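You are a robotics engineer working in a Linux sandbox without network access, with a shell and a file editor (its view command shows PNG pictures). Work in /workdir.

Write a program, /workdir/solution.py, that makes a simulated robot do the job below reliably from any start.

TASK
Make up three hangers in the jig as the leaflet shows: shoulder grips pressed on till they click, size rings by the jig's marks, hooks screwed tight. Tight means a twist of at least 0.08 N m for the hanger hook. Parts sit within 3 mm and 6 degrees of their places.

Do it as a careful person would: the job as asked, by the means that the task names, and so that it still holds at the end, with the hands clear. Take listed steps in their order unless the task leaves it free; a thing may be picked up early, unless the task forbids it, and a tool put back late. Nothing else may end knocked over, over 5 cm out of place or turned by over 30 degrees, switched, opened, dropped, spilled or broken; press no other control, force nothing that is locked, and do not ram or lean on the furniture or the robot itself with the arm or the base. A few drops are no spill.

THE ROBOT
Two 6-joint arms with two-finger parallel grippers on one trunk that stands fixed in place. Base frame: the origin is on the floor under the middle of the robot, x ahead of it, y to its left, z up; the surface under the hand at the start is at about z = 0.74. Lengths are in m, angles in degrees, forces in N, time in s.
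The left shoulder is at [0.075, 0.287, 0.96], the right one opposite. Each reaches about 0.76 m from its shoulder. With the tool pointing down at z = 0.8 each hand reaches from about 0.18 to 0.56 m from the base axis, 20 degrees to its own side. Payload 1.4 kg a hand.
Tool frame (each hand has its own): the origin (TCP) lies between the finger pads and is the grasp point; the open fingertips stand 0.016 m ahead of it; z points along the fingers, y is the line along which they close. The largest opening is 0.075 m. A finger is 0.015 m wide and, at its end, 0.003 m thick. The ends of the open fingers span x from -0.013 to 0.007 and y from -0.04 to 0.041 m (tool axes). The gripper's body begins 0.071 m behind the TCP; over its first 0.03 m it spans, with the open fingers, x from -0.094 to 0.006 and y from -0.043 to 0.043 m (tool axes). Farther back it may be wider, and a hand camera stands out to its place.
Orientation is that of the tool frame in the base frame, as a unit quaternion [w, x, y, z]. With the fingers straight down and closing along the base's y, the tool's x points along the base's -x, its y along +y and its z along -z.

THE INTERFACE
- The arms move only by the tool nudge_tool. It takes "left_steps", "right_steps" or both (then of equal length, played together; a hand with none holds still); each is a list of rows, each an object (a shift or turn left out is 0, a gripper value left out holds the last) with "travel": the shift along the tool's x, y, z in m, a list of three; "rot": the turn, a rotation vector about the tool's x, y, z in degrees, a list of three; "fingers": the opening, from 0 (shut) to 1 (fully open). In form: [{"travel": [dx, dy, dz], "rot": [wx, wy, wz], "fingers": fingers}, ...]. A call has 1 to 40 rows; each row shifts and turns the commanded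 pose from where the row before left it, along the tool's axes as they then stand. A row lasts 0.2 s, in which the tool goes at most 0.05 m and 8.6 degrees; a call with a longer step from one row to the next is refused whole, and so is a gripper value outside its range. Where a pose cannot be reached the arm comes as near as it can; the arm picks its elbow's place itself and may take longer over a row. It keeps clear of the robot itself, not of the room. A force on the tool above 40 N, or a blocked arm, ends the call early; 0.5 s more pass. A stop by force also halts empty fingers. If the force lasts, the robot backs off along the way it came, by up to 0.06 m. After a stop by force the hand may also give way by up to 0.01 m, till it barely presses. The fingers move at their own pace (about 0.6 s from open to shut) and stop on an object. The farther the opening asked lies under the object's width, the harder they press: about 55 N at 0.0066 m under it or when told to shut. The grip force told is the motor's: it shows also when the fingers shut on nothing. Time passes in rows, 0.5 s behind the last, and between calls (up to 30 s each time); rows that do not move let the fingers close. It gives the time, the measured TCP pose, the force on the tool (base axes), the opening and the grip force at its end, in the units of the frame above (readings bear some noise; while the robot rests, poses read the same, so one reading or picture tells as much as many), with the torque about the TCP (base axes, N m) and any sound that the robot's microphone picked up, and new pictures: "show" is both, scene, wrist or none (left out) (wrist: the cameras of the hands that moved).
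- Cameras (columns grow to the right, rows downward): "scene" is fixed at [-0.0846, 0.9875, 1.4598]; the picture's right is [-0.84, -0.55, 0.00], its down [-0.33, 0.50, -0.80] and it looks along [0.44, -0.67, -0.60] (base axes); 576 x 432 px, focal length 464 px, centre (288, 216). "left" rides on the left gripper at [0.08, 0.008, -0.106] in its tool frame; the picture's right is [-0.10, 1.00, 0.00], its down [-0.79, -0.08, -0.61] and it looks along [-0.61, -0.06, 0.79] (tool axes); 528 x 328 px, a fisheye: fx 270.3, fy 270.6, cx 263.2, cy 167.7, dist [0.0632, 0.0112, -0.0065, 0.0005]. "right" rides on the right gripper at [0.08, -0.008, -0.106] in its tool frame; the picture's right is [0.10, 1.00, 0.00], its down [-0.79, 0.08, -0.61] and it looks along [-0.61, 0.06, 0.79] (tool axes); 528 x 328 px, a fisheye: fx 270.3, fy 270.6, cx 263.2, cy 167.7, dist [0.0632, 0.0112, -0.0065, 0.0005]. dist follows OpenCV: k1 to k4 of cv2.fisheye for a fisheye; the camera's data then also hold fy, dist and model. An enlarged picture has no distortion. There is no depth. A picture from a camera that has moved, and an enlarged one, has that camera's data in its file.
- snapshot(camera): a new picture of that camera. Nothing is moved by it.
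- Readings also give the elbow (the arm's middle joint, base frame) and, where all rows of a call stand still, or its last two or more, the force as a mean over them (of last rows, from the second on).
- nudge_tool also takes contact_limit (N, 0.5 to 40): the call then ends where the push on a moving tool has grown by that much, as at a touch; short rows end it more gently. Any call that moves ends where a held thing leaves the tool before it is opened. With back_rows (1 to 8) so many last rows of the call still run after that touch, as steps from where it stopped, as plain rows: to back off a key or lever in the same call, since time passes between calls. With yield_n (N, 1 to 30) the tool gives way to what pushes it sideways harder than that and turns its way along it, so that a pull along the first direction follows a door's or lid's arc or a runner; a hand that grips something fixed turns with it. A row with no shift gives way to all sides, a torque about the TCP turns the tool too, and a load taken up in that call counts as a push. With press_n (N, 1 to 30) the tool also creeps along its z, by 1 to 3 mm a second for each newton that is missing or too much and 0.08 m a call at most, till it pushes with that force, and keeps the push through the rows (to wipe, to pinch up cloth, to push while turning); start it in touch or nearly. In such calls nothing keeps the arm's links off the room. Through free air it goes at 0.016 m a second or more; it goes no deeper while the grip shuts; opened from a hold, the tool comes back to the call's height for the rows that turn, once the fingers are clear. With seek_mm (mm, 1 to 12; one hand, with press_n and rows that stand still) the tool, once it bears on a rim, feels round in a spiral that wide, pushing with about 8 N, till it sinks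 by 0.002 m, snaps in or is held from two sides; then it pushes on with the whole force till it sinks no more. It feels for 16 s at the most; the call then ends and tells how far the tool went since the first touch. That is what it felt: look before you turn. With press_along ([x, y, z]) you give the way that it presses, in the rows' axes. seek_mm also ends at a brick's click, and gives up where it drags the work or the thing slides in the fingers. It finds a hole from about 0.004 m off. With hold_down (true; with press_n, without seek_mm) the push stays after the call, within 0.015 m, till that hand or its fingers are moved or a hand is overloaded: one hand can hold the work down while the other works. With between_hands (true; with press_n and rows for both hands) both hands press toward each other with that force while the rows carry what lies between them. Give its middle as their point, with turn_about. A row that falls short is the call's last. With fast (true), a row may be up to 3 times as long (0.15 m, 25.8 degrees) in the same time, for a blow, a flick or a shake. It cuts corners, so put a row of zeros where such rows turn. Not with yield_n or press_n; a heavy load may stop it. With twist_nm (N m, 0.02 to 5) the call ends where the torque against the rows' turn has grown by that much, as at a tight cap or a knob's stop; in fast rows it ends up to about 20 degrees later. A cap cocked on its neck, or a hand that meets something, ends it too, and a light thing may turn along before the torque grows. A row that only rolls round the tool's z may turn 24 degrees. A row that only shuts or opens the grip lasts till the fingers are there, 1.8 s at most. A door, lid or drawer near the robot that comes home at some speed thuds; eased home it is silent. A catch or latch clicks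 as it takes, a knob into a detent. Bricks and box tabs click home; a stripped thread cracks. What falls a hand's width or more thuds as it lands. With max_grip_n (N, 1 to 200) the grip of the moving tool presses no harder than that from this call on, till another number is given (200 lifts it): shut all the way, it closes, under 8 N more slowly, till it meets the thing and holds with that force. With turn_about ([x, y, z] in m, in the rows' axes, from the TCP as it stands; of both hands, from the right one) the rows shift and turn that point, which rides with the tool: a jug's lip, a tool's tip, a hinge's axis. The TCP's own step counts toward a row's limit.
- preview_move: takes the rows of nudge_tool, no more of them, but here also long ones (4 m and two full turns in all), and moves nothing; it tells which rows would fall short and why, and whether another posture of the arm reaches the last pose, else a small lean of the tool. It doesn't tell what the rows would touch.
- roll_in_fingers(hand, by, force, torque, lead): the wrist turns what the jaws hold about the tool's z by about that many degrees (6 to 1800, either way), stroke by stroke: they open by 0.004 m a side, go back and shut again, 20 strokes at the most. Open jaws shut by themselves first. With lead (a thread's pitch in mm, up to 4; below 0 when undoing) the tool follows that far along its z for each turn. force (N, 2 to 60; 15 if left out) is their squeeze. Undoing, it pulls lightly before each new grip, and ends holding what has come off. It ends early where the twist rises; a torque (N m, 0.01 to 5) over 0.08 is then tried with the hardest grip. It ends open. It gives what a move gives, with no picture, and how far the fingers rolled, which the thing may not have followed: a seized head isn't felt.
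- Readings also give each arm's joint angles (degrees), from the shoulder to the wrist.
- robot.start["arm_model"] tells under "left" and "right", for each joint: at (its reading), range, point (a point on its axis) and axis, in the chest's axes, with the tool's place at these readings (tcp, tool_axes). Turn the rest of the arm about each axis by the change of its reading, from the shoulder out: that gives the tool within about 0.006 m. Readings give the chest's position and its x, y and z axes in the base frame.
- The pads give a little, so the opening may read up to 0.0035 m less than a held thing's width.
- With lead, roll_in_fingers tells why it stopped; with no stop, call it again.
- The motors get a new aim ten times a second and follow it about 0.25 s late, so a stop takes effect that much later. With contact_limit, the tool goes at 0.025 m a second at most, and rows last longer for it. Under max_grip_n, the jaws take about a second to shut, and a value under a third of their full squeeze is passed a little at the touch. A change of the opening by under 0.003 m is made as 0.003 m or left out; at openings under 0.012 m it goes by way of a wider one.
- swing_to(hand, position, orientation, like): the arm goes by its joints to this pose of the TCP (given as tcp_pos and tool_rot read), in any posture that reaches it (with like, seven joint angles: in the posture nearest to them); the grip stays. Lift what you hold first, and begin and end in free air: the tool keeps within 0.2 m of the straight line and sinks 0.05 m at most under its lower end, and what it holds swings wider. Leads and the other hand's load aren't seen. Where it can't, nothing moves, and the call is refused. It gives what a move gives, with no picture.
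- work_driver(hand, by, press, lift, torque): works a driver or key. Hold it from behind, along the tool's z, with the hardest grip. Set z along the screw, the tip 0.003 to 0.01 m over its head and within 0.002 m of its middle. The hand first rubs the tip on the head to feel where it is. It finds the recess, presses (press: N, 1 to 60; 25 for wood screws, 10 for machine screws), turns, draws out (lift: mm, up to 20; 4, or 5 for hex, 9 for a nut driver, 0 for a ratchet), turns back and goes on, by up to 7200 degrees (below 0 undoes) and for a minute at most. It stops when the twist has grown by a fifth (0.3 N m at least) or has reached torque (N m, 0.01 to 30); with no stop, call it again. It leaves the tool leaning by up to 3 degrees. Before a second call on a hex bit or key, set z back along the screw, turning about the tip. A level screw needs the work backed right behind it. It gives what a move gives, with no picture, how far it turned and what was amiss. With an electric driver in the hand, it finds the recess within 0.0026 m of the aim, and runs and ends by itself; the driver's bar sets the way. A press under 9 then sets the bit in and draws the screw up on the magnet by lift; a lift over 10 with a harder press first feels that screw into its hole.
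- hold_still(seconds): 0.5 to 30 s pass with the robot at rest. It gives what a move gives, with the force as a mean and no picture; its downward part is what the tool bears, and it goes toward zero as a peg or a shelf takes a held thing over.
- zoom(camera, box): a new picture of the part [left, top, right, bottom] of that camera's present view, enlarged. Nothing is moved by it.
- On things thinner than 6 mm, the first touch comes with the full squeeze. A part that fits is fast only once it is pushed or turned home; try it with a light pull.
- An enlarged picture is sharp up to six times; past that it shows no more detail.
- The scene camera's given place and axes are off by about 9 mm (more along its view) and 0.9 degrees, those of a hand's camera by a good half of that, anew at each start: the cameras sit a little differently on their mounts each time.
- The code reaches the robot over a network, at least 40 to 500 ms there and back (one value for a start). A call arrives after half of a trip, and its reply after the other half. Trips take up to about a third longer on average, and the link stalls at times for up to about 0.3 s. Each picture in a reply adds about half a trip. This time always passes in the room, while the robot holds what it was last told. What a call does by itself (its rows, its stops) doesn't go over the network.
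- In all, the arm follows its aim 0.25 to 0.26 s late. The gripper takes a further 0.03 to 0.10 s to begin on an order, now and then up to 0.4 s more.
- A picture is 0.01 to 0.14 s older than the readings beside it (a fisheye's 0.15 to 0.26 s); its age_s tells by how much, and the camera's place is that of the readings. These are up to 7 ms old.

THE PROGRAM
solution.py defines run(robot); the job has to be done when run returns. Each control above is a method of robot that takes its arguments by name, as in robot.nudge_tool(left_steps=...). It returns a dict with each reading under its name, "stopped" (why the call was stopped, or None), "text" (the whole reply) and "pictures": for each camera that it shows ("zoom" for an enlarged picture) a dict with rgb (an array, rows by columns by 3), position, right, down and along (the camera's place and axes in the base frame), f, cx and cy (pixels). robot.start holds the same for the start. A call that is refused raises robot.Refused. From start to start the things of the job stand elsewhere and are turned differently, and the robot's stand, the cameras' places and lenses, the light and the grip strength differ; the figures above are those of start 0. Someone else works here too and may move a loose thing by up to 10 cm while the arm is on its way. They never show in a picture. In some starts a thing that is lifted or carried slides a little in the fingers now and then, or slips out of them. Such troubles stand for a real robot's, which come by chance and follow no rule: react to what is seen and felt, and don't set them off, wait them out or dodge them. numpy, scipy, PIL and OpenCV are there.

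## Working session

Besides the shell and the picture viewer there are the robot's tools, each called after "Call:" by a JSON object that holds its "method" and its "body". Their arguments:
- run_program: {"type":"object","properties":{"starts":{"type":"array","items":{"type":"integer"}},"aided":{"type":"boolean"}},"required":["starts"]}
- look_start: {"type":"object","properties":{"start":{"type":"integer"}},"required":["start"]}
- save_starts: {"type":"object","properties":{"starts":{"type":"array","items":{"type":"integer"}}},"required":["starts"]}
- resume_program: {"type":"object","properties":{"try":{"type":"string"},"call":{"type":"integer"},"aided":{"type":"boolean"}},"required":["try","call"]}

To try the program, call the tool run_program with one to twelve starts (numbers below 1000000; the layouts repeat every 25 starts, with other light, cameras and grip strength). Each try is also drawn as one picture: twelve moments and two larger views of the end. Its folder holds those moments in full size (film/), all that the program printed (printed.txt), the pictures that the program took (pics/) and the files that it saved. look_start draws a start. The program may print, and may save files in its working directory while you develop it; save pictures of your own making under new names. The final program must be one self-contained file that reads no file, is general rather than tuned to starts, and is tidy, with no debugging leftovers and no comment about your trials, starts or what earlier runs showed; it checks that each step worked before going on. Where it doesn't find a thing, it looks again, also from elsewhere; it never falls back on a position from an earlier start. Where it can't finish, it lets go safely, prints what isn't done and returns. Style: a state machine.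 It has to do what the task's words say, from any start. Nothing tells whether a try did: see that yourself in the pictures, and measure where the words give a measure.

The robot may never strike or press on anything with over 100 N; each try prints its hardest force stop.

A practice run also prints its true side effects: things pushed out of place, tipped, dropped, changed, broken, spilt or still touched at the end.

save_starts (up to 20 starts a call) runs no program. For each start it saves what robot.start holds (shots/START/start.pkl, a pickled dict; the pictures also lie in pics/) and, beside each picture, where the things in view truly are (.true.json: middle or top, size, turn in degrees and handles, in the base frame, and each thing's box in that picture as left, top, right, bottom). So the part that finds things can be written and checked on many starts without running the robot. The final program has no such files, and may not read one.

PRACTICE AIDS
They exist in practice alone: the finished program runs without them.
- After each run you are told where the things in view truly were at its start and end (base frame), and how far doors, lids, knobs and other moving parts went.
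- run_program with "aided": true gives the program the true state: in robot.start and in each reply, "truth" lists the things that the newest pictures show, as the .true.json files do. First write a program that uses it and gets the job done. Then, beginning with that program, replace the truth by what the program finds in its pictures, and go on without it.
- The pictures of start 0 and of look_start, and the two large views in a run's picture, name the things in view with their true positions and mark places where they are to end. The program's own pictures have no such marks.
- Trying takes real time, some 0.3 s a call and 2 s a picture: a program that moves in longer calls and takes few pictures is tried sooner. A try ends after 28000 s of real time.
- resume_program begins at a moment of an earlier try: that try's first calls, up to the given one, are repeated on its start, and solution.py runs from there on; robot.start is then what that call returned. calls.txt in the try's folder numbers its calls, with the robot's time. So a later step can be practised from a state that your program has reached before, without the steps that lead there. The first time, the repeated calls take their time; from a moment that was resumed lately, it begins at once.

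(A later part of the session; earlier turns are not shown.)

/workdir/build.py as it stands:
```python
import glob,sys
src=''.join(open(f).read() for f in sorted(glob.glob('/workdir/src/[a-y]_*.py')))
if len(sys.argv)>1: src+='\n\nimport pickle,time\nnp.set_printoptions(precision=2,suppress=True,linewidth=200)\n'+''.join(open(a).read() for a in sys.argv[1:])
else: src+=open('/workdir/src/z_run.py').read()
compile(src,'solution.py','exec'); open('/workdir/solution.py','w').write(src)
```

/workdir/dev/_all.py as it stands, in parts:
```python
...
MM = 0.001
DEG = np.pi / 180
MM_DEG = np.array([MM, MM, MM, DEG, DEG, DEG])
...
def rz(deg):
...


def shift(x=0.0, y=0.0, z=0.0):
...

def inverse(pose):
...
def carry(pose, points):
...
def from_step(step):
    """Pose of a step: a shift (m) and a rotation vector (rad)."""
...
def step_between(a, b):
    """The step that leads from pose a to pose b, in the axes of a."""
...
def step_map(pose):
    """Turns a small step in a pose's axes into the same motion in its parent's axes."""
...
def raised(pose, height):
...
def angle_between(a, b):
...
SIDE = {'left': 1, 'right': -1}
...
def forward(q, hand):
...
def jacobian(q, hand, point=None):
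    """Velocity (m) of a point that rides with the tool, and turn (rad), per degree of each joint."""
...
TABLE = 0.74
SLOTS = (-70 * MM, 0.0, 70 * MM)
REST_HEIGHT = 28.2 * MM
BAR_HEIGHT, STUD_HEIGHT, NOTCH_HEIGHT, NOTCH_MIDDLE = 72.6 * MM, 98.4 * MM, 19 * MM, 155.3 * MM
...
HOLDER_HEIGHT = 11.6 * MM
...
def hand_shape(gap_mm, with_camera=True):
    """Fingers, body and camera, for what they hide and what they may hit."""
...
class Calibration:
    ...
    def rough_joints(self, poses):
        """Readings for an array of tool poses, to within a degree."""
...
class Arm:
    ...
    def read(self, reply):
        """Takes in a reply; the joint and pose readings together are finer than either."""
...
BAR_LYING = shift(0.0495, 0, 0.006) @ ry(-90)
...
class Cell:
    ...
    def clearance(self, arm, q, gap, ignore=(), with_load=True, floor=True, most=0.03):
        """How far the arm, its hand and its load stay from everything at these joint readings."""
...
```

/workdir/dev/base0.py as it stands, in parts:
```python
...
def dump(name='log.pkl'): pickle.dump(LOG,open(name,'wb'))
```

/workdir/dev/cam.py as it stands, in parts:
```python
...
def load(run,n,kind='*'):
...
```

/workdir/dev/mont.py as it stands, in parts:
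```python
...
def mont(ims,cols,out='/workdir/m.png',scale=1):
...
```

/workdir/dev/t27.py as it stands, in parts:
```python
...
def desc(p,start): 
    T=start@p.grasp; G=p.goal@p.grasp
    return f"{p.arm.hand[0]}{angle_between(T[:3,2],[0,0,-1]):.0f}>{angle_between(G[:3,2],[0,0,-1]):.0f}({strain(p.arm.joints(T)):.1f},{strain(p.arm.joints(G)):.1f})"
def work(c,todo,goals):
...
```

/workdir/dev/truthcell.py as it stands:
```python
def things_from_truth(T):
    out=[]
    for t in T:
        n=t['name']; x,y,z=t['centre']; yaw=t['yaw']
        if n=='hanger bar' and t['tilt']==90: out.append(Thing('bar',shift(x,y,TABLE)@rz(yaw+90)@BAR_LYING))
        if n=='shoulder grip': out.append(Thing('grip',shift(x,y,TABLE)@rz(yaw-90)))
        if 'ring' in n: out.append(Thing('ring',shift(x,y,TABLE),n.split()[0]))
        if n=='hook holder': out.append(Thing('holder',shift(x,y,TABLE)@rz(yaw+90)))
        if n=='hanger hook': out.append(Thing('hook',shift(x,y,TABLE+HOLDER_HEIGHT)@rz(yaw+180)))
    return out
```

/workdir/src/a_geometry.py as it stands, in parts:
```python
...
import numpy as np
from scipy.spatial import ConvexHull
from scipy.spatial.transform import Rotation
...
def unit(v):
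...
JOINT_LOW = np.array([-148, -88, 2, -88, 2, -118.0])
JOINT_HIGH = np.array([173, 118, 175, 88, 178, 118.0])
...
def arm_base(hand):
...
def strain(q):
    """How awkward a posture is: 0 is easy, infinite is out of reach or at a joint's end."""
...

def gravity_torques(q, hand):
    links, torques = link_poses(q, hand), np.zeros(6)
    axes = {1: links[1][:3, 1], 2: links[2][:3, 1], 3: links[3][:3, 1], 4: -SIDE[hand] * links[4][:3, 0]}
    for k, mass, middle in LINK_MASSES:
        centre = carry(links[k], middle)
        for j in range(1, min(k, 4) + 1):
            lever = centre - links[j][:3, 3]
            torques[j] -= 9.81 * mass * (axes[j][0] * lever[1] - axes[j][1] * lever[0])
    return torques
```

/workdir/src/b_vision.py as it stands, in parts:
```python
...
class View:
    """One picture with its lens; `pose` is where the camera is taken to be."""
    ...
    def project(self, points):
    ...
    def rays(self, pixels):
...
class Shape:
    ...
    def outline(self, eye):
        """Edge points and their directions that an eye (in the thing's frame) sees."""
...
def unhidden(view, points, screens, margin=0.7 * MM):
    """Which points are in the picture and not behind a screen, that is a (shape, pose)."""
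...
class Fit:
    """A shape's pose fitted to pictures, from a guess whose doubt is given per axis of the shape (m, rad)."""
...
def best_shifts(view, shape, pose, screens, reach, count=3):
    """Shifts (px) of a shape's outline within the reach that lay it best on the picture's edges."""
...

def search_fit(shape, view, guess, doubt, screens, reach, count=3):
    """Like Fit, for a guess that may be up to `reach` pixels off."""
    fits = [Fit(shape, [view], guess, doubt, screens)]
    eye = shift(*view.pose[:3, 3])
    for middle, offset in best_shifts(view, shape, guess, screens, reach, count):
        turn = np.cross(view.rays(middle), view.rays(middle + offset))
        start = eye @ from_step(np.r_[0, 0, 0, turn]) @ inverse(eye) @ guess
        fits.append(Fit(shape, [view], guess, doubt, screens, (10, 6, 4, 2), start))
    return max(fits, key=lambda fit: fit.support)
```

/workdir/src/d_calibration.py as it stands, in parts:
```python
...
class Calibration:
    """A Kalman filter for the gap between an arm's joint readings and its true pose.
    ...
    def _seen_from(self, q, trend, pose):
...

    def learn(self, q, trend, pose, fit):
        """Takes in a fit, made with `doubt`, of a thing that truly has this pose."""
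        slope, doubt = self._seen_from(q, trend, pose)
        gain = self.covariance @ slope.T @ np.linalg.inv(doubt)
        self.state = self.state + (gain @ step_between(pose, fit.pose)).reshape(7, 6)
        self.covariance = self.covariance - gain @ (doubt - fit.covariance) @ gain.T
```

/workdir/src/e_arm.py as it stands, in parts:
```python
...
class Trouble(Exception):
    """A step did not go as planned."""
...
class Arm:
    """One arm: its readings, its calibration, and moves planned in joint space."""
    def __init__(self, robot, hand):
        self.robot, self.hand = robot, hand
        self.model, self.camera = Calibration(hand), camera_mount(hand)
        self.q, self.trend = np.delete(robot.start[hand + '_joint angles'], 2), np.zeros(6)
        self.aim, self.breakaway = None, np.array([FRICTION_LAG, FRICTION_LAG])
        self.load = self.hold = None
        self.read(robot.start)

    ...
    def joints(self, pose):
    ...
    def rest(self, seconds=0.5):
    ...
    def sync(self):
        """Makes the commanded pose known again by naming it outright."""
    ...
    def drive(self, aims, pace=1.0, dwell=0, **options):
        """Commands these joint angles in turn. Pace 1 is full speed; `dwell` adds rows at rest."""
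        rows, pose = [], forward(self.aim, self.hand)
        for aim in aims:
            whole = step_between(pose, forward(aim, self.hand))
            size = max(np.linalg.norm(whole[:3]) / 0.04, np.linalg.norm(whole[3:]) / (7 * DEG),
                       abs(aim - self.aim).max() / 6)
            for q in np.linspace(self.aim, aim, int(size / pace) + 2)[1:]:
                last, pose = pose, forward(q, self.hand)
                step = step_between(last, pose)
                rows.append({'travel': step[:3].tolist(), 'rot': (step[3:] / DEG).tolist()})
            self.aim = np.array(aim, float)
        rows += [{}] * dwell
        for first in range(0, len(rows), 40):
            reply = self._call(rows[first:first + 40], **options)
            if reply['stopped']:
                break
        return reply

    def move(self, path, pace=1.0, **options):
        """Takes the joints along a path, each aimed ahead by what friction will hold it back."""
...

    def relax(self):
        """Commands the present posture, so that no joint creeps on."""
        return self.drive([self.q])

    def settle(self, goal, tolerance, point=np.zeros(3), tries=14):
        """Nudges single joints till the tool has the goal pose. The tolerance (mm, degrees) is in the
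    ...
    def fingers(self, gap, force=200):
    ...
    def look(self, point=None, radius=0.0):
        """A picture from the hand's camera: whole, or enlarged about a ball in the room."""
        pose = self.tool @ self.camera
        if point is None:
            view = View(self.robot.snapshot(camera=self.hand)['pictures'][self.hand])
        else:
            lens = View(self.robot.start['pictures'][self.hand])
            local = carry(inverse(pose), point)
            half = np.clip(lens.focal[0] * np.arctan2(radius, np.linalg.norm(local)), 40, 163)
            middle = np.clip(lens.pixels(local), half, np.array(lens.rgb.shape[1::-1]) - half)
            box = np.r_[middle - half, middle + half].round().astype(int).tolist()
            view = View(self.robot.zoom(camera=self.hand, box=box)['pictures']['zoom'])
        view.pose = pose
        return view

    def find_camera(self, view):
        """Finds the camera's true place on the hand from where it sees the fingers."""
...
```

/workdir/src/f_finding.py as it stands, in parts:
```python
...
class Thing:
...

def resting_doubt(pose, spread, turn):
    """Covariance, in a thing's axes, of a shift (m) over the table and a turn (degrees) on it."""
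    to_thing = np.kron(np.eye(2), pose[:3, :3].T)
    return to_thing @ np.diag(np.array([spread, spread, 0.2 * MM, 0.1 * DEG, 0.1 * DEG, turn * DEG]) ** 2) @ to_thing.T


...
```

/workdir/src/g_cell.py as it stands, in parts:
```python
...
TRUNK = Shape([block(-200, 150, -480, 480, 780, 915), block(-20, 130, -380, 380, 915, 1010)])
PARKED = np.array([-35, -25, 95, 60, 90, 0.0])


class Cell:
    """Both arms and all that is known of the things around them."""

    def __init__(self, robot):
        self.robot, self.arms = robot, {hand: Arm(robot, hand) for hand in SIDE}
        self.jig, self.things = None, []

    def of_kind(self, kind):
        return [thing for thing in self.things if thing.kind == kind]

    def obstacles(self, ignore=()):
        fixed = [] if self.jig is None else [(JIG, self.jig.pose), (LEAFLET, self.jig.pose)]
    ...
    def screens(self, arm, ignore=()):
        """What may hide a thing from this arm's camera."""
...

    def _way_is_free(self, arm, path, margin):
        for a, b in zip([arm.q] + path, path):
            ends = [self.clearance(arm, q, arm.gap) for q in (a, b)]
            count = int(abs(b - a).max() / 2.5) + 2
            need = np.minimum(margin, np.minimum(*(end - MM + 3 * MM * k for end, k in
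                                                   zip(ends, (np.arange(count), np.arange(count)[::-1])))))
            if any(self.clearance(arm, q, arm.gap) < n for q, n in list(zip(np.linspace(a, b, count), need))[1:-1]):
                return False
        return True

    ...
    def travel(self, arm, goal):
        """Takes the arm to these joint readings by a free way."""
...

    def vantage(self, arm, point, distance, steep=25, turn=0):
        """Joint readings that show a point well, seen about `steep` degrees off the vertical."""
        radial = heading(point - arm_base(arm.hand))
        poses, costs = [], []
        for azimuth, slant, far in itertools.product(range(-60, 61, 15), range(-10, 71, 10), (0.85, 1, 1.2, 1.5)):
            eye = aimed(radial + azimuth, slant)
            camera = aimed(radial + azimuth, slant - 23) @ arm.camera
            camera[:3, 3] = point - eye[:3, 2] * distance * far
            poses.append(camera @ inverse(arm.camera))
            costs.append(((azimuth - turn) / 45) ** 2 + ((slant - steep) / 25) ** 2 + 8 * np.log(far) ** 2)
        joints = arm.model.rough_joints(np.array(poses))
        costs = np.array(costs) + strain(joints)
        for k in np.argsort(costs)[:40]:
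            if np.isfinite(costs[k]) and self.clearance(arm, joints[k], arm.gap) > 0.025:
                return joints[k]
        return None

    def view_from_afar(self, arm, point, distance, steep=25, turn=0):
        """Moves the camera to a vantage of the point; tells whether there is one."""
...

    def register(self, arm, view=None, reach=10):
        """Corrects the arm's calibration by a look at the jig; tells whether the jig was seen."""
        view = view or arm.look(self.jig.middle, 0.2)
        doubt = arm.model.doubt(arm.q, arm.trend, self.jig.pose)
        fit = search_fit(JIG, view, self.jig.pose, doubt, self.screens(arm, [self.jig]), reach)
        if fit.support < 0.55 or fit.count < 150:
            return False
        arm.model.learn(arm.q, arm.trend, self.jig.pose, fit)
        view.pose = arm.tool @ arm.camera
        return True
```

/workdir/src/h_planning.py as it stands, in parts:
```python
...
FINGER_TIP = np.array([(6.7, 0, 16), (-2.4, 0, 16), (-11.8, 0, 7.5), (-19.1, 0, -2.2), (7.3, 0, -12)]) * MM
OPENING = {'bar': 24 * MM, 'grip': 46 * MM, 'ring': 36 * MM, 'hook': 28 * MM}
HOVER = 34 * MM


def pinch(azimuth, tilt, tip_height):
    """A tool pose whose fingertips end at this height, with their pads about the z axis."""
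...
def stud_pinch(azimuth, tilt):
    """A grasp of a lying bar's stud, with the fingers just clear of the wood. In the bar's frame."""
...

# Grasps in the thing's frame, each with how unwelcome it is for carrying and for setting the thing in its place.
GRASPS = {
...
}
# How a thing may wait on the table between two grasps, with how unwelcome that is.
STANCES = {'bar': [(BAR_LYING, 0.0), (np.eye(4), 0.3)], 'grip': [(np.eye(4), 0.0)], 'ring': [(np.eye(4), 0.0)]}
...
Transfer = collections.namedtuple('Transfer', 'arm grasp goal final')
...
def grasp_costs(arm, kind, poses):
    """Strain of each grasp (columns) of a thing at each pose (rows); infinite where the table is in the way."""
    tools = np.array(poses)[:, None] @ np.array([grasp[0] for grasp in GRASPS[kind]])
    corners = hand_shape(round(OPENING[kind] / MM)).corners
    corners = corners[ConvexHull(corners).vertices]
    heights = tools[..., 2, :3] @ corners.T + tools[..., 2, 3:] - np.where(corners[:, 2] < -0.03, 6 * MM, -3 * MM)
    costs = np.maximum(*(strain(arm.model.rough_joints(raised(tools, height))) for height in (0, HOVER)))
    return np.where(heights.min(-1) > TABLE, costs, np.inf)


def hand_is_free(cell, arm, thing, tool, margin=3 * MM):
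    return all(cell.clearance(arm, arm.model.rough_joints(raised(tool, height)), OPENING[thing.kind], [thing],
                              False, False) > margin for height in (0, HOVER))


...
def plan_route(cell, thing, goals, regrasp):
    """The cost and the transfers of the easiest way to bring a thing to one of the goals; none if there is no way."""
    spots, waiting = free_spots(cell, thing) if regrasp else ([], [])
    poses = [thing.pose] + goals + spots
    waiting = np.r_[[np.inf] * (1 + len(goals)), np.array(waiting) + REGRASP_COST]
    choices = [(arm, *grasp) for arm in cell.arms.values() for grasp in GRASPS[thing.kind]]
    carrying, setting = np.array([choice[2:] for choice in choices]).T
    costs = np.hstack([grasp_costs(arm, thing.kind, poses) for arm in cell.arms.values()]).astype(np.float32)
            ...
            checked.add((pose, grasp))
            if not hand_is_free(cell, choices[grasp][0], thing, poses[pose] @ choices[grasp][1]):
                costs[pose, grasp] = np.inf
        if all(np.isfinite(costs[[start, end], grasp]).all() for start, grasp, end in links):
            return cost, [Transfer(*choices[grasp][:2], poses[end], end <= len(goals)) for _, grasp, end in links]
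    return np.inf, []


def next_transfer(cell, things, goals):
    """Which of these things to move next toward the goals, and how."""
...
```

```bash
cd /workdir && python3 - <<'E'
s=open('src/h_planning.py').read()
s=s.replace("""OPENING = {'bar': 24 * MM, 'grip': 46 * MM, 'ring': 36 * MM, 'hook': 28 * MM}
HOVER = 34 * MM
""","""HOVER, FINGER_ROOM = 34 * MM, 16 * MM
# A tool pose in the thing's frame, the width between the pads, and how unwelcome the grasp is
# for carrying the thing and for setting it in its place.
Grasp = collections.namedtuple('Grasp', 'pose width carrying setting')
""")
a=s.index('# Grasps in the thing'); b=s.index('# How a thing may wait')
s=s[:a]+'''def wood_pinch(y, z, slope, tilt):
    """A grasp across a lying bar at (y, z) in mm, leaning along the wood's slope. In the bar's frame."""
    middle = carry(BAR_LYING, np.array([0, y, z]) * MM)
    return inverse(BAR_LYING) @ shift(*middle[:2]) @ pinch(90 + slope, tilt, 2 * MM)


GRASPS = {
    'bar': [Grasp(stud_pinch(azimuth, tilt), 5 * MM, (tilt / 60) ** 2, 0.0)
            for azimuth in (0, 180) for tilt in (-32, -26, -20, -10, 0, 15, 30)] +
           [Grasp(pinch(azimuth, tilt, BAR_HEIGHT + 4 * MM), 5 * MM, (tilt / 70) ** 2, 0.0)
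            for azimuth in range(0, 360, 30) for tilt in (0, 15, 30, 45)] +
           [Grasp(wood_pinch(side * y, z, side * slope + turn, tilt), width * MM, (tilt / 60) ** 2 + y / 200, np.inf)
            for y, z, slope, width in ((45, 48.5, -23, 26), (105, 23, -23, 23.5), (155, 9.5, 0, 19))
            for side in (-1, 1) for turn in (0, 180) for tilt in (0, 18, 36)],
    'grip': [Grasp(pinch(azimuth, tilt, 9.5 * MM), 32 * MM, (tilt / 60) ** 2, (tilt / 60) ** 2)
             for azimuth in (0, 180) for tilt in range(-20, 50, 6)],
    'ring': [Grasp(pinch(azimuth, tilt, 3 * MM), 19.5 * MM, (tilt / 60) ** 2, (tilt / 60) ** 2)
             for azimuth in range(0, 360, 20) for tilt in range(-18, 46, 9)],
}
'''+s[b:]
s=s.replace("np.array([grasp[0] for grasp in GRASPS[kind]])","np.array([grasp.pose for grasp in GRASPS[kind]])")
s=s.replace("hand_shape(round(OPENING[kind] / MM)).corners","hand_shape(40).corners")
s=s.replace('''def hand_is_free(cell, arm, thing, tool, margin=3 * MM):
    return all(cell.clearance(arm, arm.model.rough_joints(raised(tool, height)), OPENING[thing.kind], [thing],
                              False, False) > margin for height in (0, HOVER))''','''def hand_is_free(cell, arm, grasp, thing, pose, margin=3 * MM):
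    return all(cell.clearance(arm, arm.model.rough_joints(raised(pose @ grasp.pose, height)),
                              grasp.width + FINGER_ROOM, [thing], False, False) > margin for height in (0, HOVER))''')
s=s.replace('''[(arm, *grasp) for arm in cell.arms.values() for grasp in GRASPS[thing.kind]]
    carrying, setting = np.array([choice[2:] for choice in choices]).T''','''list(itertools.product(cell.arms.values(), GRASPS[thing.kind]))
    carrying, setting = np.array([(grasp.carrying, grasp.setting) for _, grasp in choices]).T''')
s=s.replace("hand_is_free(cell, choices[grasp][0], thing, poses[pose] @ choices[grasp][1])","hand_is_free(cell, *choices[grasp], thing, poses[pose])")
s=s.replace("Transfer(*choices[grasp][:2],","Transfer(*choices[grasp],")
open('src/h_planning.py','w').write(s)
s=open('dev/t27.py').read()
s=s.replace("T=start@p.grasp; G=p.goal@p.grasp","T=start@p.grasp.pose; G=p.goal@p.grasp.pose").replace('f"{p.arm.hand[0]}{angle','f"{p.arm.hand[0]}{\'W%d_\'%(p.grasp.pose[1,3]*1000) if np.isinf(p.grasp.setting) else \'\'}{angle')
open('dev/t27.py','w').write(s)
E
cd dev; (OMP_NUM_THREADS=1 timeout 550 python3 t27.py 0 1 2 3 4 5 > o1.txt 2>&1 &) ; OMP_NUM_THREADS=1 timeout 550 python3 t27.py 6 7 8 9 10 11; sleep 5; cat o1.txt
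python3 - <<'E'
from t27 import *
for g in GRASPS['bar'][62::18]:
    print((g.pose[:3,3]/MM), g.pose[:3,1], g.pose[:3,2])
E
```

```text
6:[l10>80(0.3,0.4) ] [lW-46_18>18(0.0,0.0) l26>64(0.0,0.0) ] [rW46_18>18(0.0,0.0) r20>70(0.1,0.3) ]  3.1
7:[r15>15(0.0,0.0) l20>70(0.0,0.1) ] [l15>15(0.0,0.0) l26>64(0.0,0.2) ] [lW-49_36>36(0.0,0.0) l32>58(0.2,0.5) ]  4.2
8:[r0>0(0.0,0.0) l20>70(0.0,0.2) ] [lW-43_0>0(0.0,0.0) l32>58(0.0,0.2) ] [lW-49_36>36(0.0,0.0) l32>58(0.1,0.6) ]  3.7
9:[lW-46_18>18(0.0,0.0) l10>80(0.4,0.1) ] [lW-49_36>36(0.0,0.0) l20>70(0.1,0.0) ] [lW49_36>36(0.0,0.0) l20>70(0.3,0.0) ]  5.6
10:[lW-46_18>18(0.0,0.0) l20>70(0.0,0.0) ] [r10>80(0.6,0.3) ] [lW-43_0>0(0.0,0.0) l32>58(0.0,0.2) ]  2.4
11:[lW-46_18>18(0.0,0.0) l20>70(0.0,0.0) ] [l15>15(0.0,0.0) l20>70(0.0,0.1) ] [lW46_18>18(0.0,0.0) l32>58(0.2,0.2) ]  4.9
0:[l20>70(0.2,0.1) ] [r10>80(0.6,0.5) ] [l15>15(0.0,0.0) l32>58(0.0,0.5) ]  1.7
1:[lW-46_18>18(0.0,0.0) l10>80(0.1,0.0) ] [lW-46_18>18(0.0,0.0) l20>70(0.0,0.0) ] [lW109_36>36(0.0,0.0) l20>70(0.1,0.0) ]  5.3
2:[r15>15(0.0,0.0) l20>70(0.1,0.0) ] [l15>15(0.0,0.4) l26>64(0.0,0.1) ] [lW-49_36>36(0.0,0.0) l32>58(0.0,0.3) ]  4.0
3:[l20>70(0.2,0.1) ] [r20>70(0.6,0.3) ] [l15>15(0.0,0.0) l32>58(0.0,0.5) ]  1.5
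4:[l20>70(0.4,0.1) ] [r0>0(0.0,0.0) r20>70(0.0,0.3) ] [l15>15(0.0,0.1) l32>58(0.0,0.4) ]  3.1
5:[r15>75(0.0,0.6) l70>70(0.0,0.0) ] [l15>15(0.0,0.3) l30>60(0.1,0.4) l30>30(0.0,0.0) ] [lW-49_36>36(0.0,0.0) l26>64(0.1,0.1) ]  4.8
[ 12.   -43.62  49.09] [-0.   -0.39  0.92] [-1.  0. -0.]
[ 12.   106.38  22.41] [-0.    0.39  0.92] [-1.  0. -0.]
```

```bash
cd /workdir && python3 - <<'E'
s=open('src/h_planning.py').read()
s=s.replace("5 * MM, (tilt / 60) ** 2, 0.0)\n            for azimuth in (0, 180) for tilt in (-32","5 * MM, (tilt / 60) ** 2, ((tilt + 32) / 18) ** 2)\n            for azimuth in (0, 180) for tilt in (-32")
open('src/h_planning.py','w').write(s)
s=open('src/d_calibration.py').read()
s=s.replace('''    def learn(self, q, trend, pose, fit):
        """Takes in a fit, made with `doubt`, of a thing that truly has this pose."""
        slope, doubt = self._seen_from(q, trend, pose)
''','''    def learn(self, q, trend, pose, fit, own_doubt):
        """Takes in a fit of a thing that has this pose to within a doubt of its own."""
        slope, doubt = self._seen_from(q, trend, pose)
        doubt = doubt + own_doubt
''')
open('src/d_calibration.py','w').write(s)
s=open('src/e_arm.py').read()
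s=s.replace("""        self.load = self.hold = None
""","""        self.lens, self.load, self.hold = View(robot.start['pictures'][hand]), None, None
""")
s=s.replace("""            lens = View(self.robot.start['pictures'][self.hand])
            local = carry(inverse(pose), point)
""","""            lens, local = self.lens, carry(inverse(pose), point)
""")
s=s.replace('''    def relax(self):''','''    def glide(self, goal, pace=0.4, **options):
        """Takes the tool to a pose in a straight line."""
        start = self.tool
        step = step_between(start, goal)
        count = int(max(np.linalg.norm(step[:3]) / (8 * MM), np.linalg.norm(step[3:]) / (4 * DEG))) + 1
        path = [self.joints(start @ from_step(step * (k + 1) / count)) for k in range(count)]
        if not np.isfinite(path).all():
            raise Trouble(f'the {self.hand} arm cannot reach that far')
        return self.move(path, pace, **options)

    def relax(self):''')
open('src/e_arm.py','w').write(s)
s=open('src/g_cell.py').read()
a=s.index('    def register(')
s=s[:a]+'''    def sight(self, arm, thing, doubt, point=None, radius=0.045, view=None):
        """Finds a thing near where it is thought to be, and corrects the arm's calibration by it."""
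        view = view or arm.look(thing.middle if point is None else point, radius)
        total = arm.model.doubt(arm.q, arm.trend, thing.pose) + doubt
        fit = search_fit(thing.shape, view, thing.pose, total, self.screens(arm, [thing]))
        NOTE('sight', thing, view, fit)
        if fit.support < 0.5 or fit.count < 30:
            return False
        seen = inverse(arm.tool) @ fit.pose
        arm.model.learn(arm.q, arm.trend, thing.pose, fit, doubt)
        view.pose = arm.tool @ arm.camera
        if thing is not self.jig:
            thing.pose = arm.tool @ seen
        return True

    def register(self, arm, radius=0.2):
        """Corrects the arm's calibration by a look at the jig; tells whether the jig was seen."""
        return self.sight(arm, self.jig, np.zeros((6, 6)), radius=radius)

    def sight_load(self, arm, view=None):
        """Finds how the load sits in the fingers."""
        thing = arm.load
        thing.pose = arm.tool @ arm.hold
        view = view or arm.look(arm.tool[:3, 3], 0.1 if thing.kind == 'bar' else 0.045)
        to_thing = step_map(inverse(arm.hold))
        doubt = to_thing @ np.diag((HOLD_DOUBT * MM_DEG) ** 2) @ to_thing.T
        fit = search_fit(thing.shape, view, thing.pose, doubt, self.screens(arm, [thing]))
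        NOTE('load', thing, view, fit)
        if fit.support < 0.5 or fit.count < 30:
            return False
        thing.pose, arm.hold = fit.pose, inverse(arm.tool) @ fit.pose
        return True
'''
s=s.replace("PARKED = np","HOLD_DOUBT = np.array([1.5, 0.5, 1.5, 1, 3, 2])\nPARKED = np")
open('src/g_cell.py','w').write(s)
s=open('src/b_vision.py').read()
a=s.index('def search_fit(')
s=s[:a]+'''def search_fit(shape, view, guess, doubt, screens, count=3):
    """Like Fit, for a guess that may be many pixels off; the doubt is a covariance."""
    fits = [Fit(shape, [view], guess, doubt, screens)]
    eye = shift(*view.pose[:3, 3])
    distance = np.linalg.norm(carry(guess, shape.middle) - eye[:3, 3])
    reach = int(np.clip(3 * np.sqrt(doubt.diagonal()[:3].max()) * view.focal[0] / distance, 8, 150))
    for middle, offset in best_shifts(view, shape, guess, screens, reach, count):
        turn = np.cross(view.rays(middle), view.rays(middle + offset))
        start = eye @ from_step(np.r_[0, 0, 0, turn]) @ inverse(eye) @ guess
        fits.append(Fit(shape, [view], guess, doubt, screens, (10, 6, 4, 2), start))
    return max(fits, key=lambda fit: fit.support)
'''
open('src/b_vision.py','w').write(s)
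s=open('src/f_finding.py').read()
s=s.replace("def resting_doubt(pose, spread, turn):","def resting_doubt(pose, spread=2 * MM, turn=2):").replace("[spread, spread, 0.2 * MM, 0.1 * DEG, 0.1 * DEG, turn * DEG]","[spread, spread, 0.5 * MM, 0.5 * DEG, 0.5 * DEG, turn * DEG]")
open('src/f_finding.py','w').write(s)
E
cat > src/i_handling.py <<'E'


# ---------------------------------------------------------------- taking and putting

COARSE = np.array([1.0, 1.0, 1.0, 1.0, 1.0, 1.0])


def take(cell, arm, thing, grasp):
    """Comes down on a thing by sight, grips it and lifts it."""
    arm.fingers(grasp.width + FINGER_ROOM)
    cell.travel(arm, arm.joints(raised(thing.pose @ grasp.pose, HOVER)))
    for height in (6 * MM, 0):
        arm.relax()
        radius = 0.1 if thing.kind == 'bar' else 0.045
        if not cell.sight(arm, thing, resting_doubt(thing.pose), (thing.pose @ grasp.pose)[:3, 3], radius):
            raise Trouble(f'the {thing.kind} is not where it was')
        arm.glide(raised(thing.pose @ grasp.pose, height))
    arm.settle(thing.pose @ grasp.pose, COARSE)
    tool = arm.tool
    arm.fingers(0)
    arm.rest()
    NOTE('gripped', arm, thing)
    if abs(arm.gap - grasp.width + 1.5 * MM) > 3 * MM:
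        raise Trouble(f'the fingers did not get the {thing.kind}')
    arm.load, arm.hold = thing, inverse(tool) @ thing.pose
    arm.glide(raised(arm.tool, HOVER))
    arm.relax()
    if not cell.sight_load(arm):
        raise Trouble(f'the {thing.kind} does not sit well in the fingers')


def let_go(arm):
    arm.load.pose = arm.tool @ arm.hold
    arm.load = None
    arm.fingers(arm.gap + FINGER_ROOM)
    arm.glide(raised(arm.tool, HOVER))
    arm.relax()


def put_down(cell, arm, goal):
    """Sets the load on the table."""
    thing = arm.load
    cell.travel(arm, arm.joints(raised(goal @ inverse(arm.hold), HOVER)))
    arm.relax()
    cell.sight_load(arm)
    arm.glide(raised(goal @ inverse(arm.hold), 5 * MM))
    arm.settle(raised(goal @ inverse(arm.hold), 4 * MM), COARSE)
    arm.glide(raised(goal @ inverse(arm.hold), -2 * MM))
    let_go(arm)
    thing.pose = goal
    cell.sight(arm, thing, resting_doubt(goal), radius=0.1 if thing.kind == 'bar' else 0.045)


def slot_bar(cell, arm, goal):
    bar = arm.load
    cell.travel(arm, arm.joints(raised(goal @ inverse(arm.hold), HOVER)))
    arm.relax()
    cell.register(arm)
    cell.sight_load(arm)
    ok = arm.settle(raised(goal @ inverse(arm.hold), HOVER), np.array([1, 1, 3, 0.5, 1, 0.5]), arm.hold[:3, 3])
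    NOTE('settled', arm, ok, goal)
    arm.glide(raised(goal @ inverse(arm.hold), -MM))
    NOTE('down', arm, ok, goal)
    let_go(arm)
    bar.pose = goal
    cell.sight(arm, bar, resting_doubt(goal), radius=0.1)
E
cat > dev/h.py <<'E'
# dev harness (never part of the final program)
JIGS=[(.4457,.2187),(.596,.068),(.50,.32),(.45,.21),(.46,.20),(.55,.21),(.51,.21),(.455,.37),(.45,.30),(.59,.165),(.515,.215),(.52,.23)]
import os,json
DBG={'n':0,'loud':True}
def NOTE(tag,*a):
    if tag in('sight','load'):
        thing,view,fit=a; DBG['n']+=1; n=DBG['n']
        im=view.rgb[:,:,::-1].copy()
        P=carry(fit.pose,thing.shape.outline(carry(inverse(fit.pose),view.pose[:3,3]))[0]); P=P[unhidden(view,P,())]
        uv=np.round(view.project(P)).astype(int); im[uv[:,1],uv[:,0]]=(0,255,0)
        cv2.putText(im,f'{n} {tag} {thing.kind} {fit.support:.2f}',(4,16),0,.55,(0,255,255),2); cv2.imwrite(f'o{n:03d}.png',im)
        pickle.dump((thing.kind,thing.pose,fit.pose,view.pose,view.focal,view.centre,view.dist,view.rgb),open(f'o{n:03d}.pkl','wb'))
        d=step_between(thing.pose,fit.pose); d=np.r_[thing.pose[:3,:3]@d[:3],thing.pose[:3,:3]@d[3:]]/MM_DEG
        if DBG['loud']: print(n,tag,thing.kind,f'{fit.support:.2f}/{fit.count}',' '.join(f'{x:.1f}' for x in d))
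    elif tag=='gripped': print(' gap',round(a[0].gap/MM,1),end=' ')
    elif tag in('settled','down'):
        arm,ok,goal=a; print(' ',tag,ok,off(goal,arm.tool@arm.hold),arm.reply['stopped'])
    else: print(tag,*a)
def off(a,b): return ' '.join(f'{x:.1f}' for x in step_between(a,b)/MM_DEG)
def save(cell,name):
    r=cell.robot; cell.robot=None
    for a in cell.arms.values(): a.robot=None
    st={'jig':cell.jig.pose,'things':[(t.kind,t.pose,t.colour) for t in cell.things],'arms':{h:{**{k:v for k,v in vars(a).items() if k not in('model','lens','load','reply')},'m':vars(a.model),'lens':vars(a.lens),'load':cell.things.index(a.load) if a.load else None} for h,a in cell.arms.items()}}
    pickle.dump(st,open(name+'.pkl','wb')); cell.robot=r
    for a in cell.arms.values(): a.robot=r
    print('saved',name,'clock',max(a.reply['clock'] for a in cell.arms.values()))
def restore(robot,path):
    st=pickle.load(open(path,'rb')); c=Cell.__new__(Cell); c.robot=robot; c.jig=Thing('jig',st['jig']); c.things=[Thing(*t) for t in st['things']]; c.arms={}
    for h,d in st['arms'].items():
        a=c.arms[h]=Arm.__new__(Arm); vars(a).update(d); a.robot=robot; a.model=Calibration(h); vars(a.model).update(d['m']); a.lens=View.__new__(View); vars(a.lens).update(d['lens'])
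        a.load=None if d['load'] is None else c.things[d['load']]; a.reply={'clock':0}
    return c
def things_from_truth(T):
    out=[]
    for t in T:
        n=t['name']; x,y,z=t['centre']; yaw=t['yaw']
        if n=='hanger bar' and t['tilt']==90: out.append(Thing('bar',shift(x,y,TABLE)@rz(yaw+90)@BAR_LYING))
        if n=='shoulder grip': out.append(Thing('grip',shift(x,y,TABLE)@rz(yaw-90)))
        if 'ring' in n: out.append(Thing('ring',shift(x,y,TABLE),n.split()[0]))
        if n=='hook holder': out.append(Thing('holder',shift(x,y,TABLE)@rz(yaw+90)))
        if n=='hanger hook': out.append(Thing('hook',shift(x,y,TABLE+HOLDER_HEIGHT)@rz(yaw+180)))
    return out
def park(cell,arm): cell.travel(arm,PARKED)
def use(cell,arm):
    for o in cell.arms.values():
        if o is not arm and abs(o.q-PARKED).max()>5: park(cell,o)
def startup(robot,layout):
    c=Cell(robot); c.things=things_from_truth(robot.start['truth']); c.jig=Thing('jig',shift(*JIGS[layout],TABLE))
    for a in c.arms.values(): print('cam',a.find_camera(a.lens),end=' '); a.sync(); a.move([PARKED])
    for a in c.arms.values():
        use(c,a)
        for d,steep,turn in((.4,30,0),(.3,55,25),(.27,25,-25),(.25,65,-15)):
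            if c.view_from_afar(a,c.jig.middle,d,steep,turn): c.register(a)
    return c
def bring(c,todo,goals,final):
    while True:
        th,t=next_transfer(c,todo,goals); use(c,t.arm)
        print(th.kind,t.arm.hand,'final' if t.final else 'relay',f'tilt {angle_between((th.pose@t.grasp.pose)[:3,2],[0,0,-1]):.0f}>{angle_between((t.goal@t.grasp.pose)[:3,2],[0,0,-1]):.0f}')
        take(c,t.arm,th,t.grasp)
        if t.final: final(c,t.arm,t.goal); todo.remove(th); return th
        put_down(c,t.arm,t.goal)
E
cat > dev/x2.py <<'E'
def run(robot):
    c=startup(robot,0); save(c,'cal'); todo=c.of_kind('bar')
    for slot in SLOTS[::-1]: bring(c,todo,[c.jig.pose@shift(slot,0,REST_HEIGHT)@rz(a) for a in(0,180)],slot_bar)
    save(c,'bars')
E
python3 build.py dev/h.py dev/x2.py; cd dev; python3 - <<'E'
from lib import *
for h in SIDE: print(forward(PARKED,h))
E
```

```text
[[-0.53 -0.57  0.63  0.28]
 [-0.37  0.82  0.44  0.46]
 [-0.77  0.   -0.64  1.15]
 [ 0.    0.    0.    1.  ]]
[[-0.53  0.57  0.63  0.28]
 [ 0.37  0.82 -0.44 -0.46]
 [-0.77  0.   -0.64  1.15]
 [ 0.    0.    0.    1.  ]]
```

Call:
{"method": "run_program", "body": {"starts": [0], "aided": true}}

```text
start 0: the program crashed; ended at 31 s after 18 calls; force stops 0; side effects: none; picture: runs/008_start0/film.png
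truly, at the start (base frame, m): hanger bar middle [0.416, 0.489, 0.746], turned -177.0 degrees; red size ring middle [0.272, -0.26, 0.747], turned -74.0 degrees; hanger bar middle [0.413, 0.645, 0.746], turned 174.0 degrees; green size ring middle [0.3, -0.168, 0.747], turned 92.0 degrees; hanger bar middle [0.411, -0.052, 0.746], turned 3.0 degrees; yellow size ring middle [0.319, -0.21, 0.747], turned -114.0 degrees; hanger hook middle [0.57, -0.222, 0.794], turned -92.0 degrees; shoulder grip middle [0.246, 0.37, 0.748], turned -170.0 degrees; shoulder grip middle [0.263, 0.311, 0.748], turned 101.0 degrees; hanger hook middle [0.5, -0.22, 0.794], turned -92.0 degrees; shoulder grip middle [0.285, 0.253, 0.748], turned -109.0 degrees; shoulder grip middle [0.246, 0.145, 0.748], turned -146.0 degrees; hanger hook middle [0.43, -0.218, 0.794], turned -92.0 degrees; shoulder grip middle [0.312, 0.183, 0.748], turned 148.0 degrees; shoulder grip middle [0.256, 0.071, 0.748], turned -119.0 degrees; hook holder middle [0.5, -0.22, 0.751], turned -92.0 degrees
truly, at the end (base frame, m): hanger bar middle [0.416, 0.489, 0.746], turned -177.0 degrees; red size ring middle [0.272, -0.26, 0.747], turned -74.0 degrees; hanger bar middle [0.413, 0.645, 0.746], turned 174.0 degrees; green size ring middle [0.3, -0.168, 0.747], turned 92.0 degrees; hanger bar middle [0.411, -0.052, 0.746], turned 3.0 degrees; yellow size ring middle [0.319, -0.21, 0.747], turned -114.0 degrees; hanger hook middle [0.57, -0.222, 0.794], turned -92.0 degrees; shoulder grip middle [0.246, 0.37, 0.748], turned -170.0 degrees; shoulder grip middle [0.263, 0.311, 0.748], turned 101.0 degrees; hanger hook middle [0.5, -0.22, 0.794], turned -92.0 degrees; shoulder grip middle [0.285, 0.253, 0.748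], turned -109.0 degrees; shoulder grip middle [0.246, 0.145, 0.748], turned -146.0 degrees; hanger hook middle [0.43, -0.218, 0.794], turned -92.0 degrees; shoulder grip middle [0.312, 0.183, 0.748], turned 148.0 degrees; shoulder grip middle [0.256, 0.071, 0.748], turned -119.0 degrees
cam True cam True 1 sight jig 0.86/699 -18.0 -10.0 0.7 -1.3 0.8 -2.0
2 sight jig 0.87/700 -0.2 -1.7 -0.5 -0.2 0.2 0.0
3 sight jig 0.83/693 1.7 1.0 0.7 -0.2 -0.3 0.2
4 sight jig 0.87/700 -1.6 -0.8 -0.5 0.2 0.1 -0.0
Traceback (most recent call last):
  File "solution.py", line 1334, in run
    c=startup(robot,0); save(c,'cal'); todo=c.of_kind('bar')
  File "solution.py", line 1324, in startup
    if c.view_from_afar(a,c.jig.middle,d,steep,turn): c.register(a)
       ~~~~~~~~~~~~~~~~^^^^^^^^^^^^^^^^^^^^^^^^^^^^^
  File "solution.py", line 1030, in view_from_afar
    self.travel(arm, q)
    ~~~~~~~~~~~^^^^^^^^
  File "solution.py", line 1003, in travel
    reply = arm.move(path, 1.0 if arm.load is None else 0.6)
  File "solution.py", line 757, in move
    return self.drive(aims, pace, **options)
           ~~~~~~~~~~^^^^^^^^^^^^^^^^^^^^^^^
  File "solution.py", line 746, in drive
    reply = self._call(rows[first:first + 40], **options)
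  File "solution.py", line 727, in _call
    reply = self.read(self.robot.nudge_tool(**{self.hand + '_steps': rows}, **options))
                      ~~~~~~~~~~~~~~~~~~~~~^^^^^^^^^^^^^^^^^^^^^^^^^^^^^^^^^^^^^^^^^^^
Refused: row 14 steps farther than a row can; nothing moved
```

```bash
cd /workdir && python3 - <<'E'
s=open('src/e_arm.py').read()
old=s[s.index("            whole = step_between(pose, forward(aim"):s.index("            for q in np.linspace(self.aim, aim, int(size")]
new="""            speeds = np.array([jacobian(q, self.hand) @ (aim - self.aim) for q in np.linspace(self.aim, aim, 7)])
            size = max((np.linalg.norm(speeds.reshape(-1, 2, 3), axis=2) / [0.04, 7 * DEG]).max(),
                       abs(aim - self.aim).max() / 6)
"""
s=s.replace(old,new)
open('src/e_arm.py','w').write(s)
E
python3 build.py dev/h.py dev/x2.py
cat > dev/om.py <<'E'
# python3 dev/om.py RUN[:start] COLS SCALE n...  -> montage of overlay pictures
import sys,glob,cv2
from mont import mont
r=sys.argv[1].split(':'); run=sorted(glob.glob(f'/workdir/runs/{int(r[0]):03d}_start'+(r[1] if len(r)>1 else '*')))[0]
mont([cv2.imread(f'{run}/o{int(n):03d}.png') if n.isdigit() else cv2.imread(sorted(glob.glob(f'{run}/{n}*'))[0]) for n in sys.argv[4:]],int(sys.argv[2]),scale=float(sys.argv[3]))
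E
```

```text
(no output)
```

Call:
{"method": "run_program", "body": {"starts": [0], "aided": true}}

```text
start 0: the program crashed; ended at 97 s after 57 calls; force stops 0; side effects: hanger bar0 is still touched; picture: runs/009_start0/film.png
truly, at the start (base frame, m): hanger bar middle [0.416, 0.489, 0.746], turned -177.0 degrees; red size ring middle [0.272, -0.26, 0.747], turned -74.0 degrees; hanger bar middle [0.413, 0.645, 0.746], turned 174.0 degrees; green size ring middle [0.3, -0.168, 0.747], turned 92.0 degrees; hanger bar middle [0.411, -0.052, 0.746], turned 3.0 degrees; yellow size ring middle [0.319, -0.21, 0.747], turned -114.0 degrees; hanger hook middle [0.57, -0.222, 0.794], turned -92.0 degrees; shoulder grip middle [0.246, 0.37, 0.748], turned -170.0 degrees; shoulder grip middle [0.263, 0.311, 0.748], turned 101.0 degrees; hanger hook middle [0.5, -0.22, 0.794], turned -92.0 degrees; shoulder grip middle [0.285, 0.253, 0.748], turned -109.0 degrees; shoulder grip middle [0.246, 0.145, 0.748], turned -146.0 degrees; hanger hook middle [0.43, -0.218, 0.794], turned -92.0 degrees; shoulder grip middle [0.312, 0.183, 0.748], turned 148.0 degrees; shoulder grip middle [0.256, 0.071, 0.748], turned -119.0 degrees; hook holder middle [0.5, -0.22, 0.751], turned -92.0 degrees
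truly, at the end (base frame, m): hanger bar middle [0.415, 0.489, 0.772], turned -176.0 degrees; red size ring middle [0.272, -0.26, 0.747], turned -74.0 degrees; hanger bar middle [0.413, 0.645, 0.746], turned 174.0 degrees; green size ring middle [0.3, -0.168, 0.747], turned 92.0 degrees; hanger bar middle [0.411, -0.052, 0.746], turned 3.0 degrees; yellow size ring middle [0.319, -0.21, 0.747], turned -114.0 degrees; hanger hook middle [0.57, -0.222, 0.794], turned -92.0 degrees; shoulder grip middle [0.246, 0.37, 0.748], turned -170.0 degrees; shoulder grip middle [0.263, 0.311, 0.748], turned 101.0 degrees; hanger hook middle [0.5, -0.22, 0.794], turned -92.0 degrees; shoulder grip middle [0.285, 0.253, 0.748], turned -109.0 degrees; shoulder grip middle [0.246, 0.145, 0.748], turned -146.0 degrees; hanger hook middle [0.43, -0.218, 0.794], turned -92.0 degrees; shoulder grip middle [0.312, 0.183, 0.748], turned 148.0 degrees; shoulder grip middle [0.256, 0.071, 0.748], turned -119.0 degrees; hanger leaflet middle [0.728, 0.227, 0.873], turned -88.0 degrees
cam True cam True 1 sight jig 0.88/699 -17.7 -9.8 0.7 -1.3 0.8 -2.0
2 sight jig 0.88/700 -0.7 -1.7 -0.5 -0.2 0.2 -0.1
3 sight jig 0.84/694 1.6 0.5 0.8 -0.2 -0.3 0.2
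4 sight jig 0.86/700 -1.0 -0.7 -0.4 0.2 0.1 -0.0
5 sight jig 0.86/700 -12.8 2.2 6.1 -0.3 -0.4 1.8
6 sight jig 0.86/700 -1.4 1.2 -1.1 0.1 -0.2 0.1
7 sight jig 0.84/700 -0.2 1.8 1.3 0.1 -0.1 0.2
8 sight jig 0.87/700 0.2 -0.7 -1.6 -0.3 -0.0 -0.1
saved cal clock 49.8
bar left final tilt 26>64
9 sight bar 0.96/289 0.4 2.9 -0.9 -0.6 -0.4 0.4
10 sight bar 0.95/244 -1.0 0.1 0.1 -0.4 -0.3 0.3
 gap 3.5 11 load bar 0.96/227 0.6 -0.3 -2.9 2.7 0.1 0.2
Traceback (most recent call last):
  File "solution.py", line 1335, in run
    for slot in SLOTS[::-1]: bring(c,todo,[c.jig.pose@shift(slot,0,REST_HEIGHT)@rz(a) for a in(0,180)],slot_bar)
                             ~~~~~^^^^^^^^^^^^^^^^^^^^^^^^^^^^^^^^^^^^^^^^^^^^^^^^^^^^^^^^^^^^^^^^^^^^^^^^^^^^^^
  File "solution.py", line 1331, in bring
    if t.final: final(c,t.arm,t.goal); todo.remove(th); return th
                ~~~~~^^^^^^^^^^^^^^^^
  File "solution.py", line 1257, in slot_bar
    cell.travel(arm, arm.joints(raised(goal @ inverse(arm.hold), HOVER)))
    ~~~~~~~~~~~^^^^^^^^^^^^^^^^^^^^^^^^^^^^^^^^^^^^^^^^^^^^^^^^^^^^^^^^^^
  File "solution.py", line 1007, in travel
    raise Trouble(f'no free way for the {arm.hand} arm')
<run_path>.Trouble: no free way for the left arm
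```

```bash
cd /workdir && python3 - <<'E'
s=open('src/g_cell.py').read()
a=s.index('    def _way_is_free('); b=s.index('    def vantage(')
s=s[:a]+'''    def _leg_is_free(self, arm, a, b, room_a, room_b):
        """Whether the straight way between two postures keeps its distance, or gains it from a tight end."""
        count = int(abs(b - a).max() / 2.5) + 2
        for k in sorted(range(1, count), key=lambda k: -(k & -k)):
            need = min(WAY_MARGIN, room_a + (k - 1) * 2 * MM, room_b + (count - k - 1) * 2 * MM) - 1.5 * MM
            if self.clearance(arm, a + (b - a) * k / count, arm.gap) < need:
                return False
        return True

    def _way(self, arm, goal, samples):
        """The shortest free way through postures that lie above and about the straight one, or None."""
        random = np.random.default_rng(samples)
        nodes = [arm.q, goal] + [lifted(arm, q, height) for q in (arm.q, goal) for height in (0.025, 0.05, 0.1, 0.16)]
        for _ in range(samples):
            blend = arm.q + (goal - arm.q) * np.clip(random.uniform(-0.2, 1.2) + random.normal(0, 0.2, 6), 0, 1)
            nodes.append(lifted(arm, blend, random.uniform(0, 0.22)) + random.normal(0, samples / 20, 6))
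        nodes = np.clip(nodes, JOINT_LOW + 2, JOINT_HIGH - 2)
        nodes[:2] = arm.q, goal
        rooms = np.array([self.clearance(arm, q, arm.gap) for q in nodes])
        usable = (rooms > np.where(np.arange(len(nodes)) < 10, min(rooms[:2]) - MM, WAY_MARGIN))
        lengths = np.linalg.norm((nodes[:, None] - nodes) * [1, 1.5, 1, 0.5, 0.5, 0.4], axis=2) + 3
        lengths, free = np.where(np.outer(usable, usable), lengths, np.inf), set()
        for _ in range(3 * samples + 30):
            before, route = dijkstra(lengths, indices=1, return_predecessors=True)[1], [0]
            if before[0] < 0:
                break
            while route[-1] != 1:
                route.append(before[route[-1]])
            for leg in zip(route, route[1:]):
                if leg not in free and not self._leg_is_free(arm, *nodes[[*leg]], *rooms[[*leg]]):
                    lengths[leg] = lengths[leg[::-1]] = np.inf
                    break
                free.add(leg)
            else:
                return list(nodes[route[1:]])
        return None

    def travel(self, arm, goal):
        """Takes the arm to these joint readings by a free way."""
        if not np.isfinite(goal).all():
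            raise Trouble(f'the {arm.hand} arm cannot reach that far')
        path = self._way(arm, goal, 0) or self._way(arm, goal, 60) or self._way(arm, goal, 250)
        if not path:
            raise Trouble(f'no free way for the {arm.hand} arm')
        if arm.move(path, 1.0 if arm.load is None else 0.6)['stopped']:
            raise Trouble(f'the {arm.hand} arm was stopped on its way: {arm.reply["stopped"]}')

'''+s[b:]
s=s.replace('''PARKED = np.array([-35, -25, 95, 60, 90, 0.0])
''','''PARKED = np.array([-35, -25, 95, 60, 90, 0.0])
WAY_MARGIN = 22 * MM


def lifted(arm, q, height):
    """A posture above this one, drawn in toward the shoulder if the arm is too short for it."""
    tool = arm.model.tool(q)
    inward = unit(np.r_[(arm_base(arm.hand) - tool[:3, 3])[:2], 0])
    for back in (0, 0.03, 0.06):
        above = arm.model.rough_joints(shift(*inward * back) @ raised(tool, height))
        if np.isfinite(strain(above)):
            return above
    return q - [0, height / 0.009, 0, 0, 0, 0]
''')
open('src/g_cell.py','w').write(s)
s=open('src/a_geometry.py').read()
s=s.replace("from scipy.spatial import ConvexHull","from scipy.sparse.csgraph import dijkstra\nfrom scipy.spatial import ConvexHull").replace("* DEG\n\n\n\n\ndef gravity","* DEG\n\n\ndef gravity")
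open('src/a_geometry.py','w').write(s)
E
cat > dev/t29.py <<'E'
from lib import *
exec(open('h.py').read())
c=restore(None,'../runs/009_start0/cal.pkl'); todo=c.of_kind('bar')
for slot in SLOTS[::-1]:
  goals=[c.jig.pose@shift(slot,0,REST_HEIGHT)@rz(a) for a in(0,180)]
  while 1:
    th,t=next_transfer(c,todo,goals); a=t.arm; a.q=a.joints(raised(th.pose@t.grasp.pose,HOVER)); a.load=th; a.hold=inverse(t.grasp.pose); a.gap=.004
    g=a.joints(raised(t.goal@t.grasp.pose,HOVER)); print(a.q,g,c.clearance(a,a.q,a.gap),c.clearance(a,g,a.gap))
    for n in(0,60,250):
        t0=time.time(); w=c._way(a,g,n); print(n,time.time()-t0,None if w is None else np.array([np.r_[q,a.model.tool(q)[:3,3]] for q in w]))
        if w: break
    th.pose=t.goal; a.load=None
    if t.final: todo.remove(th); break
E
cd dev; python3 t29.py
```

```text
[-46.11  66.65  53.23  76.26  69.61  42.41] [ 14.13  11.09 138.04 -35.58 101.08   4.91] 0.02412894302544244 0.004514440632734484
0 0.3802824020385742 [[-46.11  48.87  53.23  76.26  69.61  42.41   0.43   0.55   0.92]
 [ 14.06  -1.97 125.4   -8.75 101.03   4.88   0.5    0.22   0.99]
 [ 14.13  11.09 138.04 -35.58 101.08   4.91   0.51   0.22   0.89]]
[-48.21  60.51  54.48  49.63  97.14  33.36] [-49.8   37.99  95.95  41.8  103.26  83.58] 0.03 0.03
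0 0.06865906715393066 [[-49.8   37.99  95.95  41.8  103.26  83.58   0.33   0.6    0.79]]
[-67.9   54.47  80.28  56.37  59.19  62.15] [ 17.28  -3.35 147.2  -23.69 102.93   8.02] 0.03 0.004355856103938127
0 0.3806953430175781 [[-67.86  49.4   78.12  63.6   59.14  62.2    0.33   0.61   0.84]
 [ 17.12 -16.35 118.39  19.14 102.82   7.93   0.43   0.22   1.05]
 [ 17.28  -3.35 147.2  -23.69 102.93   8.02   0.44   0.22   0.89]]
[ 47.91  59.75  55.55  49.55  78.66 -39.53] [-49.8   37.99  95.95  41.8  103.26  83.58] 0.002868159860592412 0.03
0 0.4225611686706543 [[ 47.82  50.44  37.19  78.26  78.62 -39.62   0.39  -0.06   0.95]
 [-49.74  30.46  84.45  61.65 103.29  83.64   0.33   0.6    0.89]
 [-49.8   37.99  95.95  41.8  103.26  83.58   0.33   0.6    0.79]]
[-67.9   54.47  80.28  56.37  59.19  62.15] [ 23.61 -20.94 159.49 -17.17 108.15  11.77] 0.03 0.004160285318564105
0 0.4936032295227051 [[-67.86  49.4   78.12  63.6   59.14  62.2    0.33   0.61   0.84]
 [ 23.45 -31.66 140.42  13.52 108.05  11.67   0.36   0.22   0.99]
 [ 23.61 -20.94 159.49 -17.17 108.15  11.77   0.37   0.22   0.89]]
```

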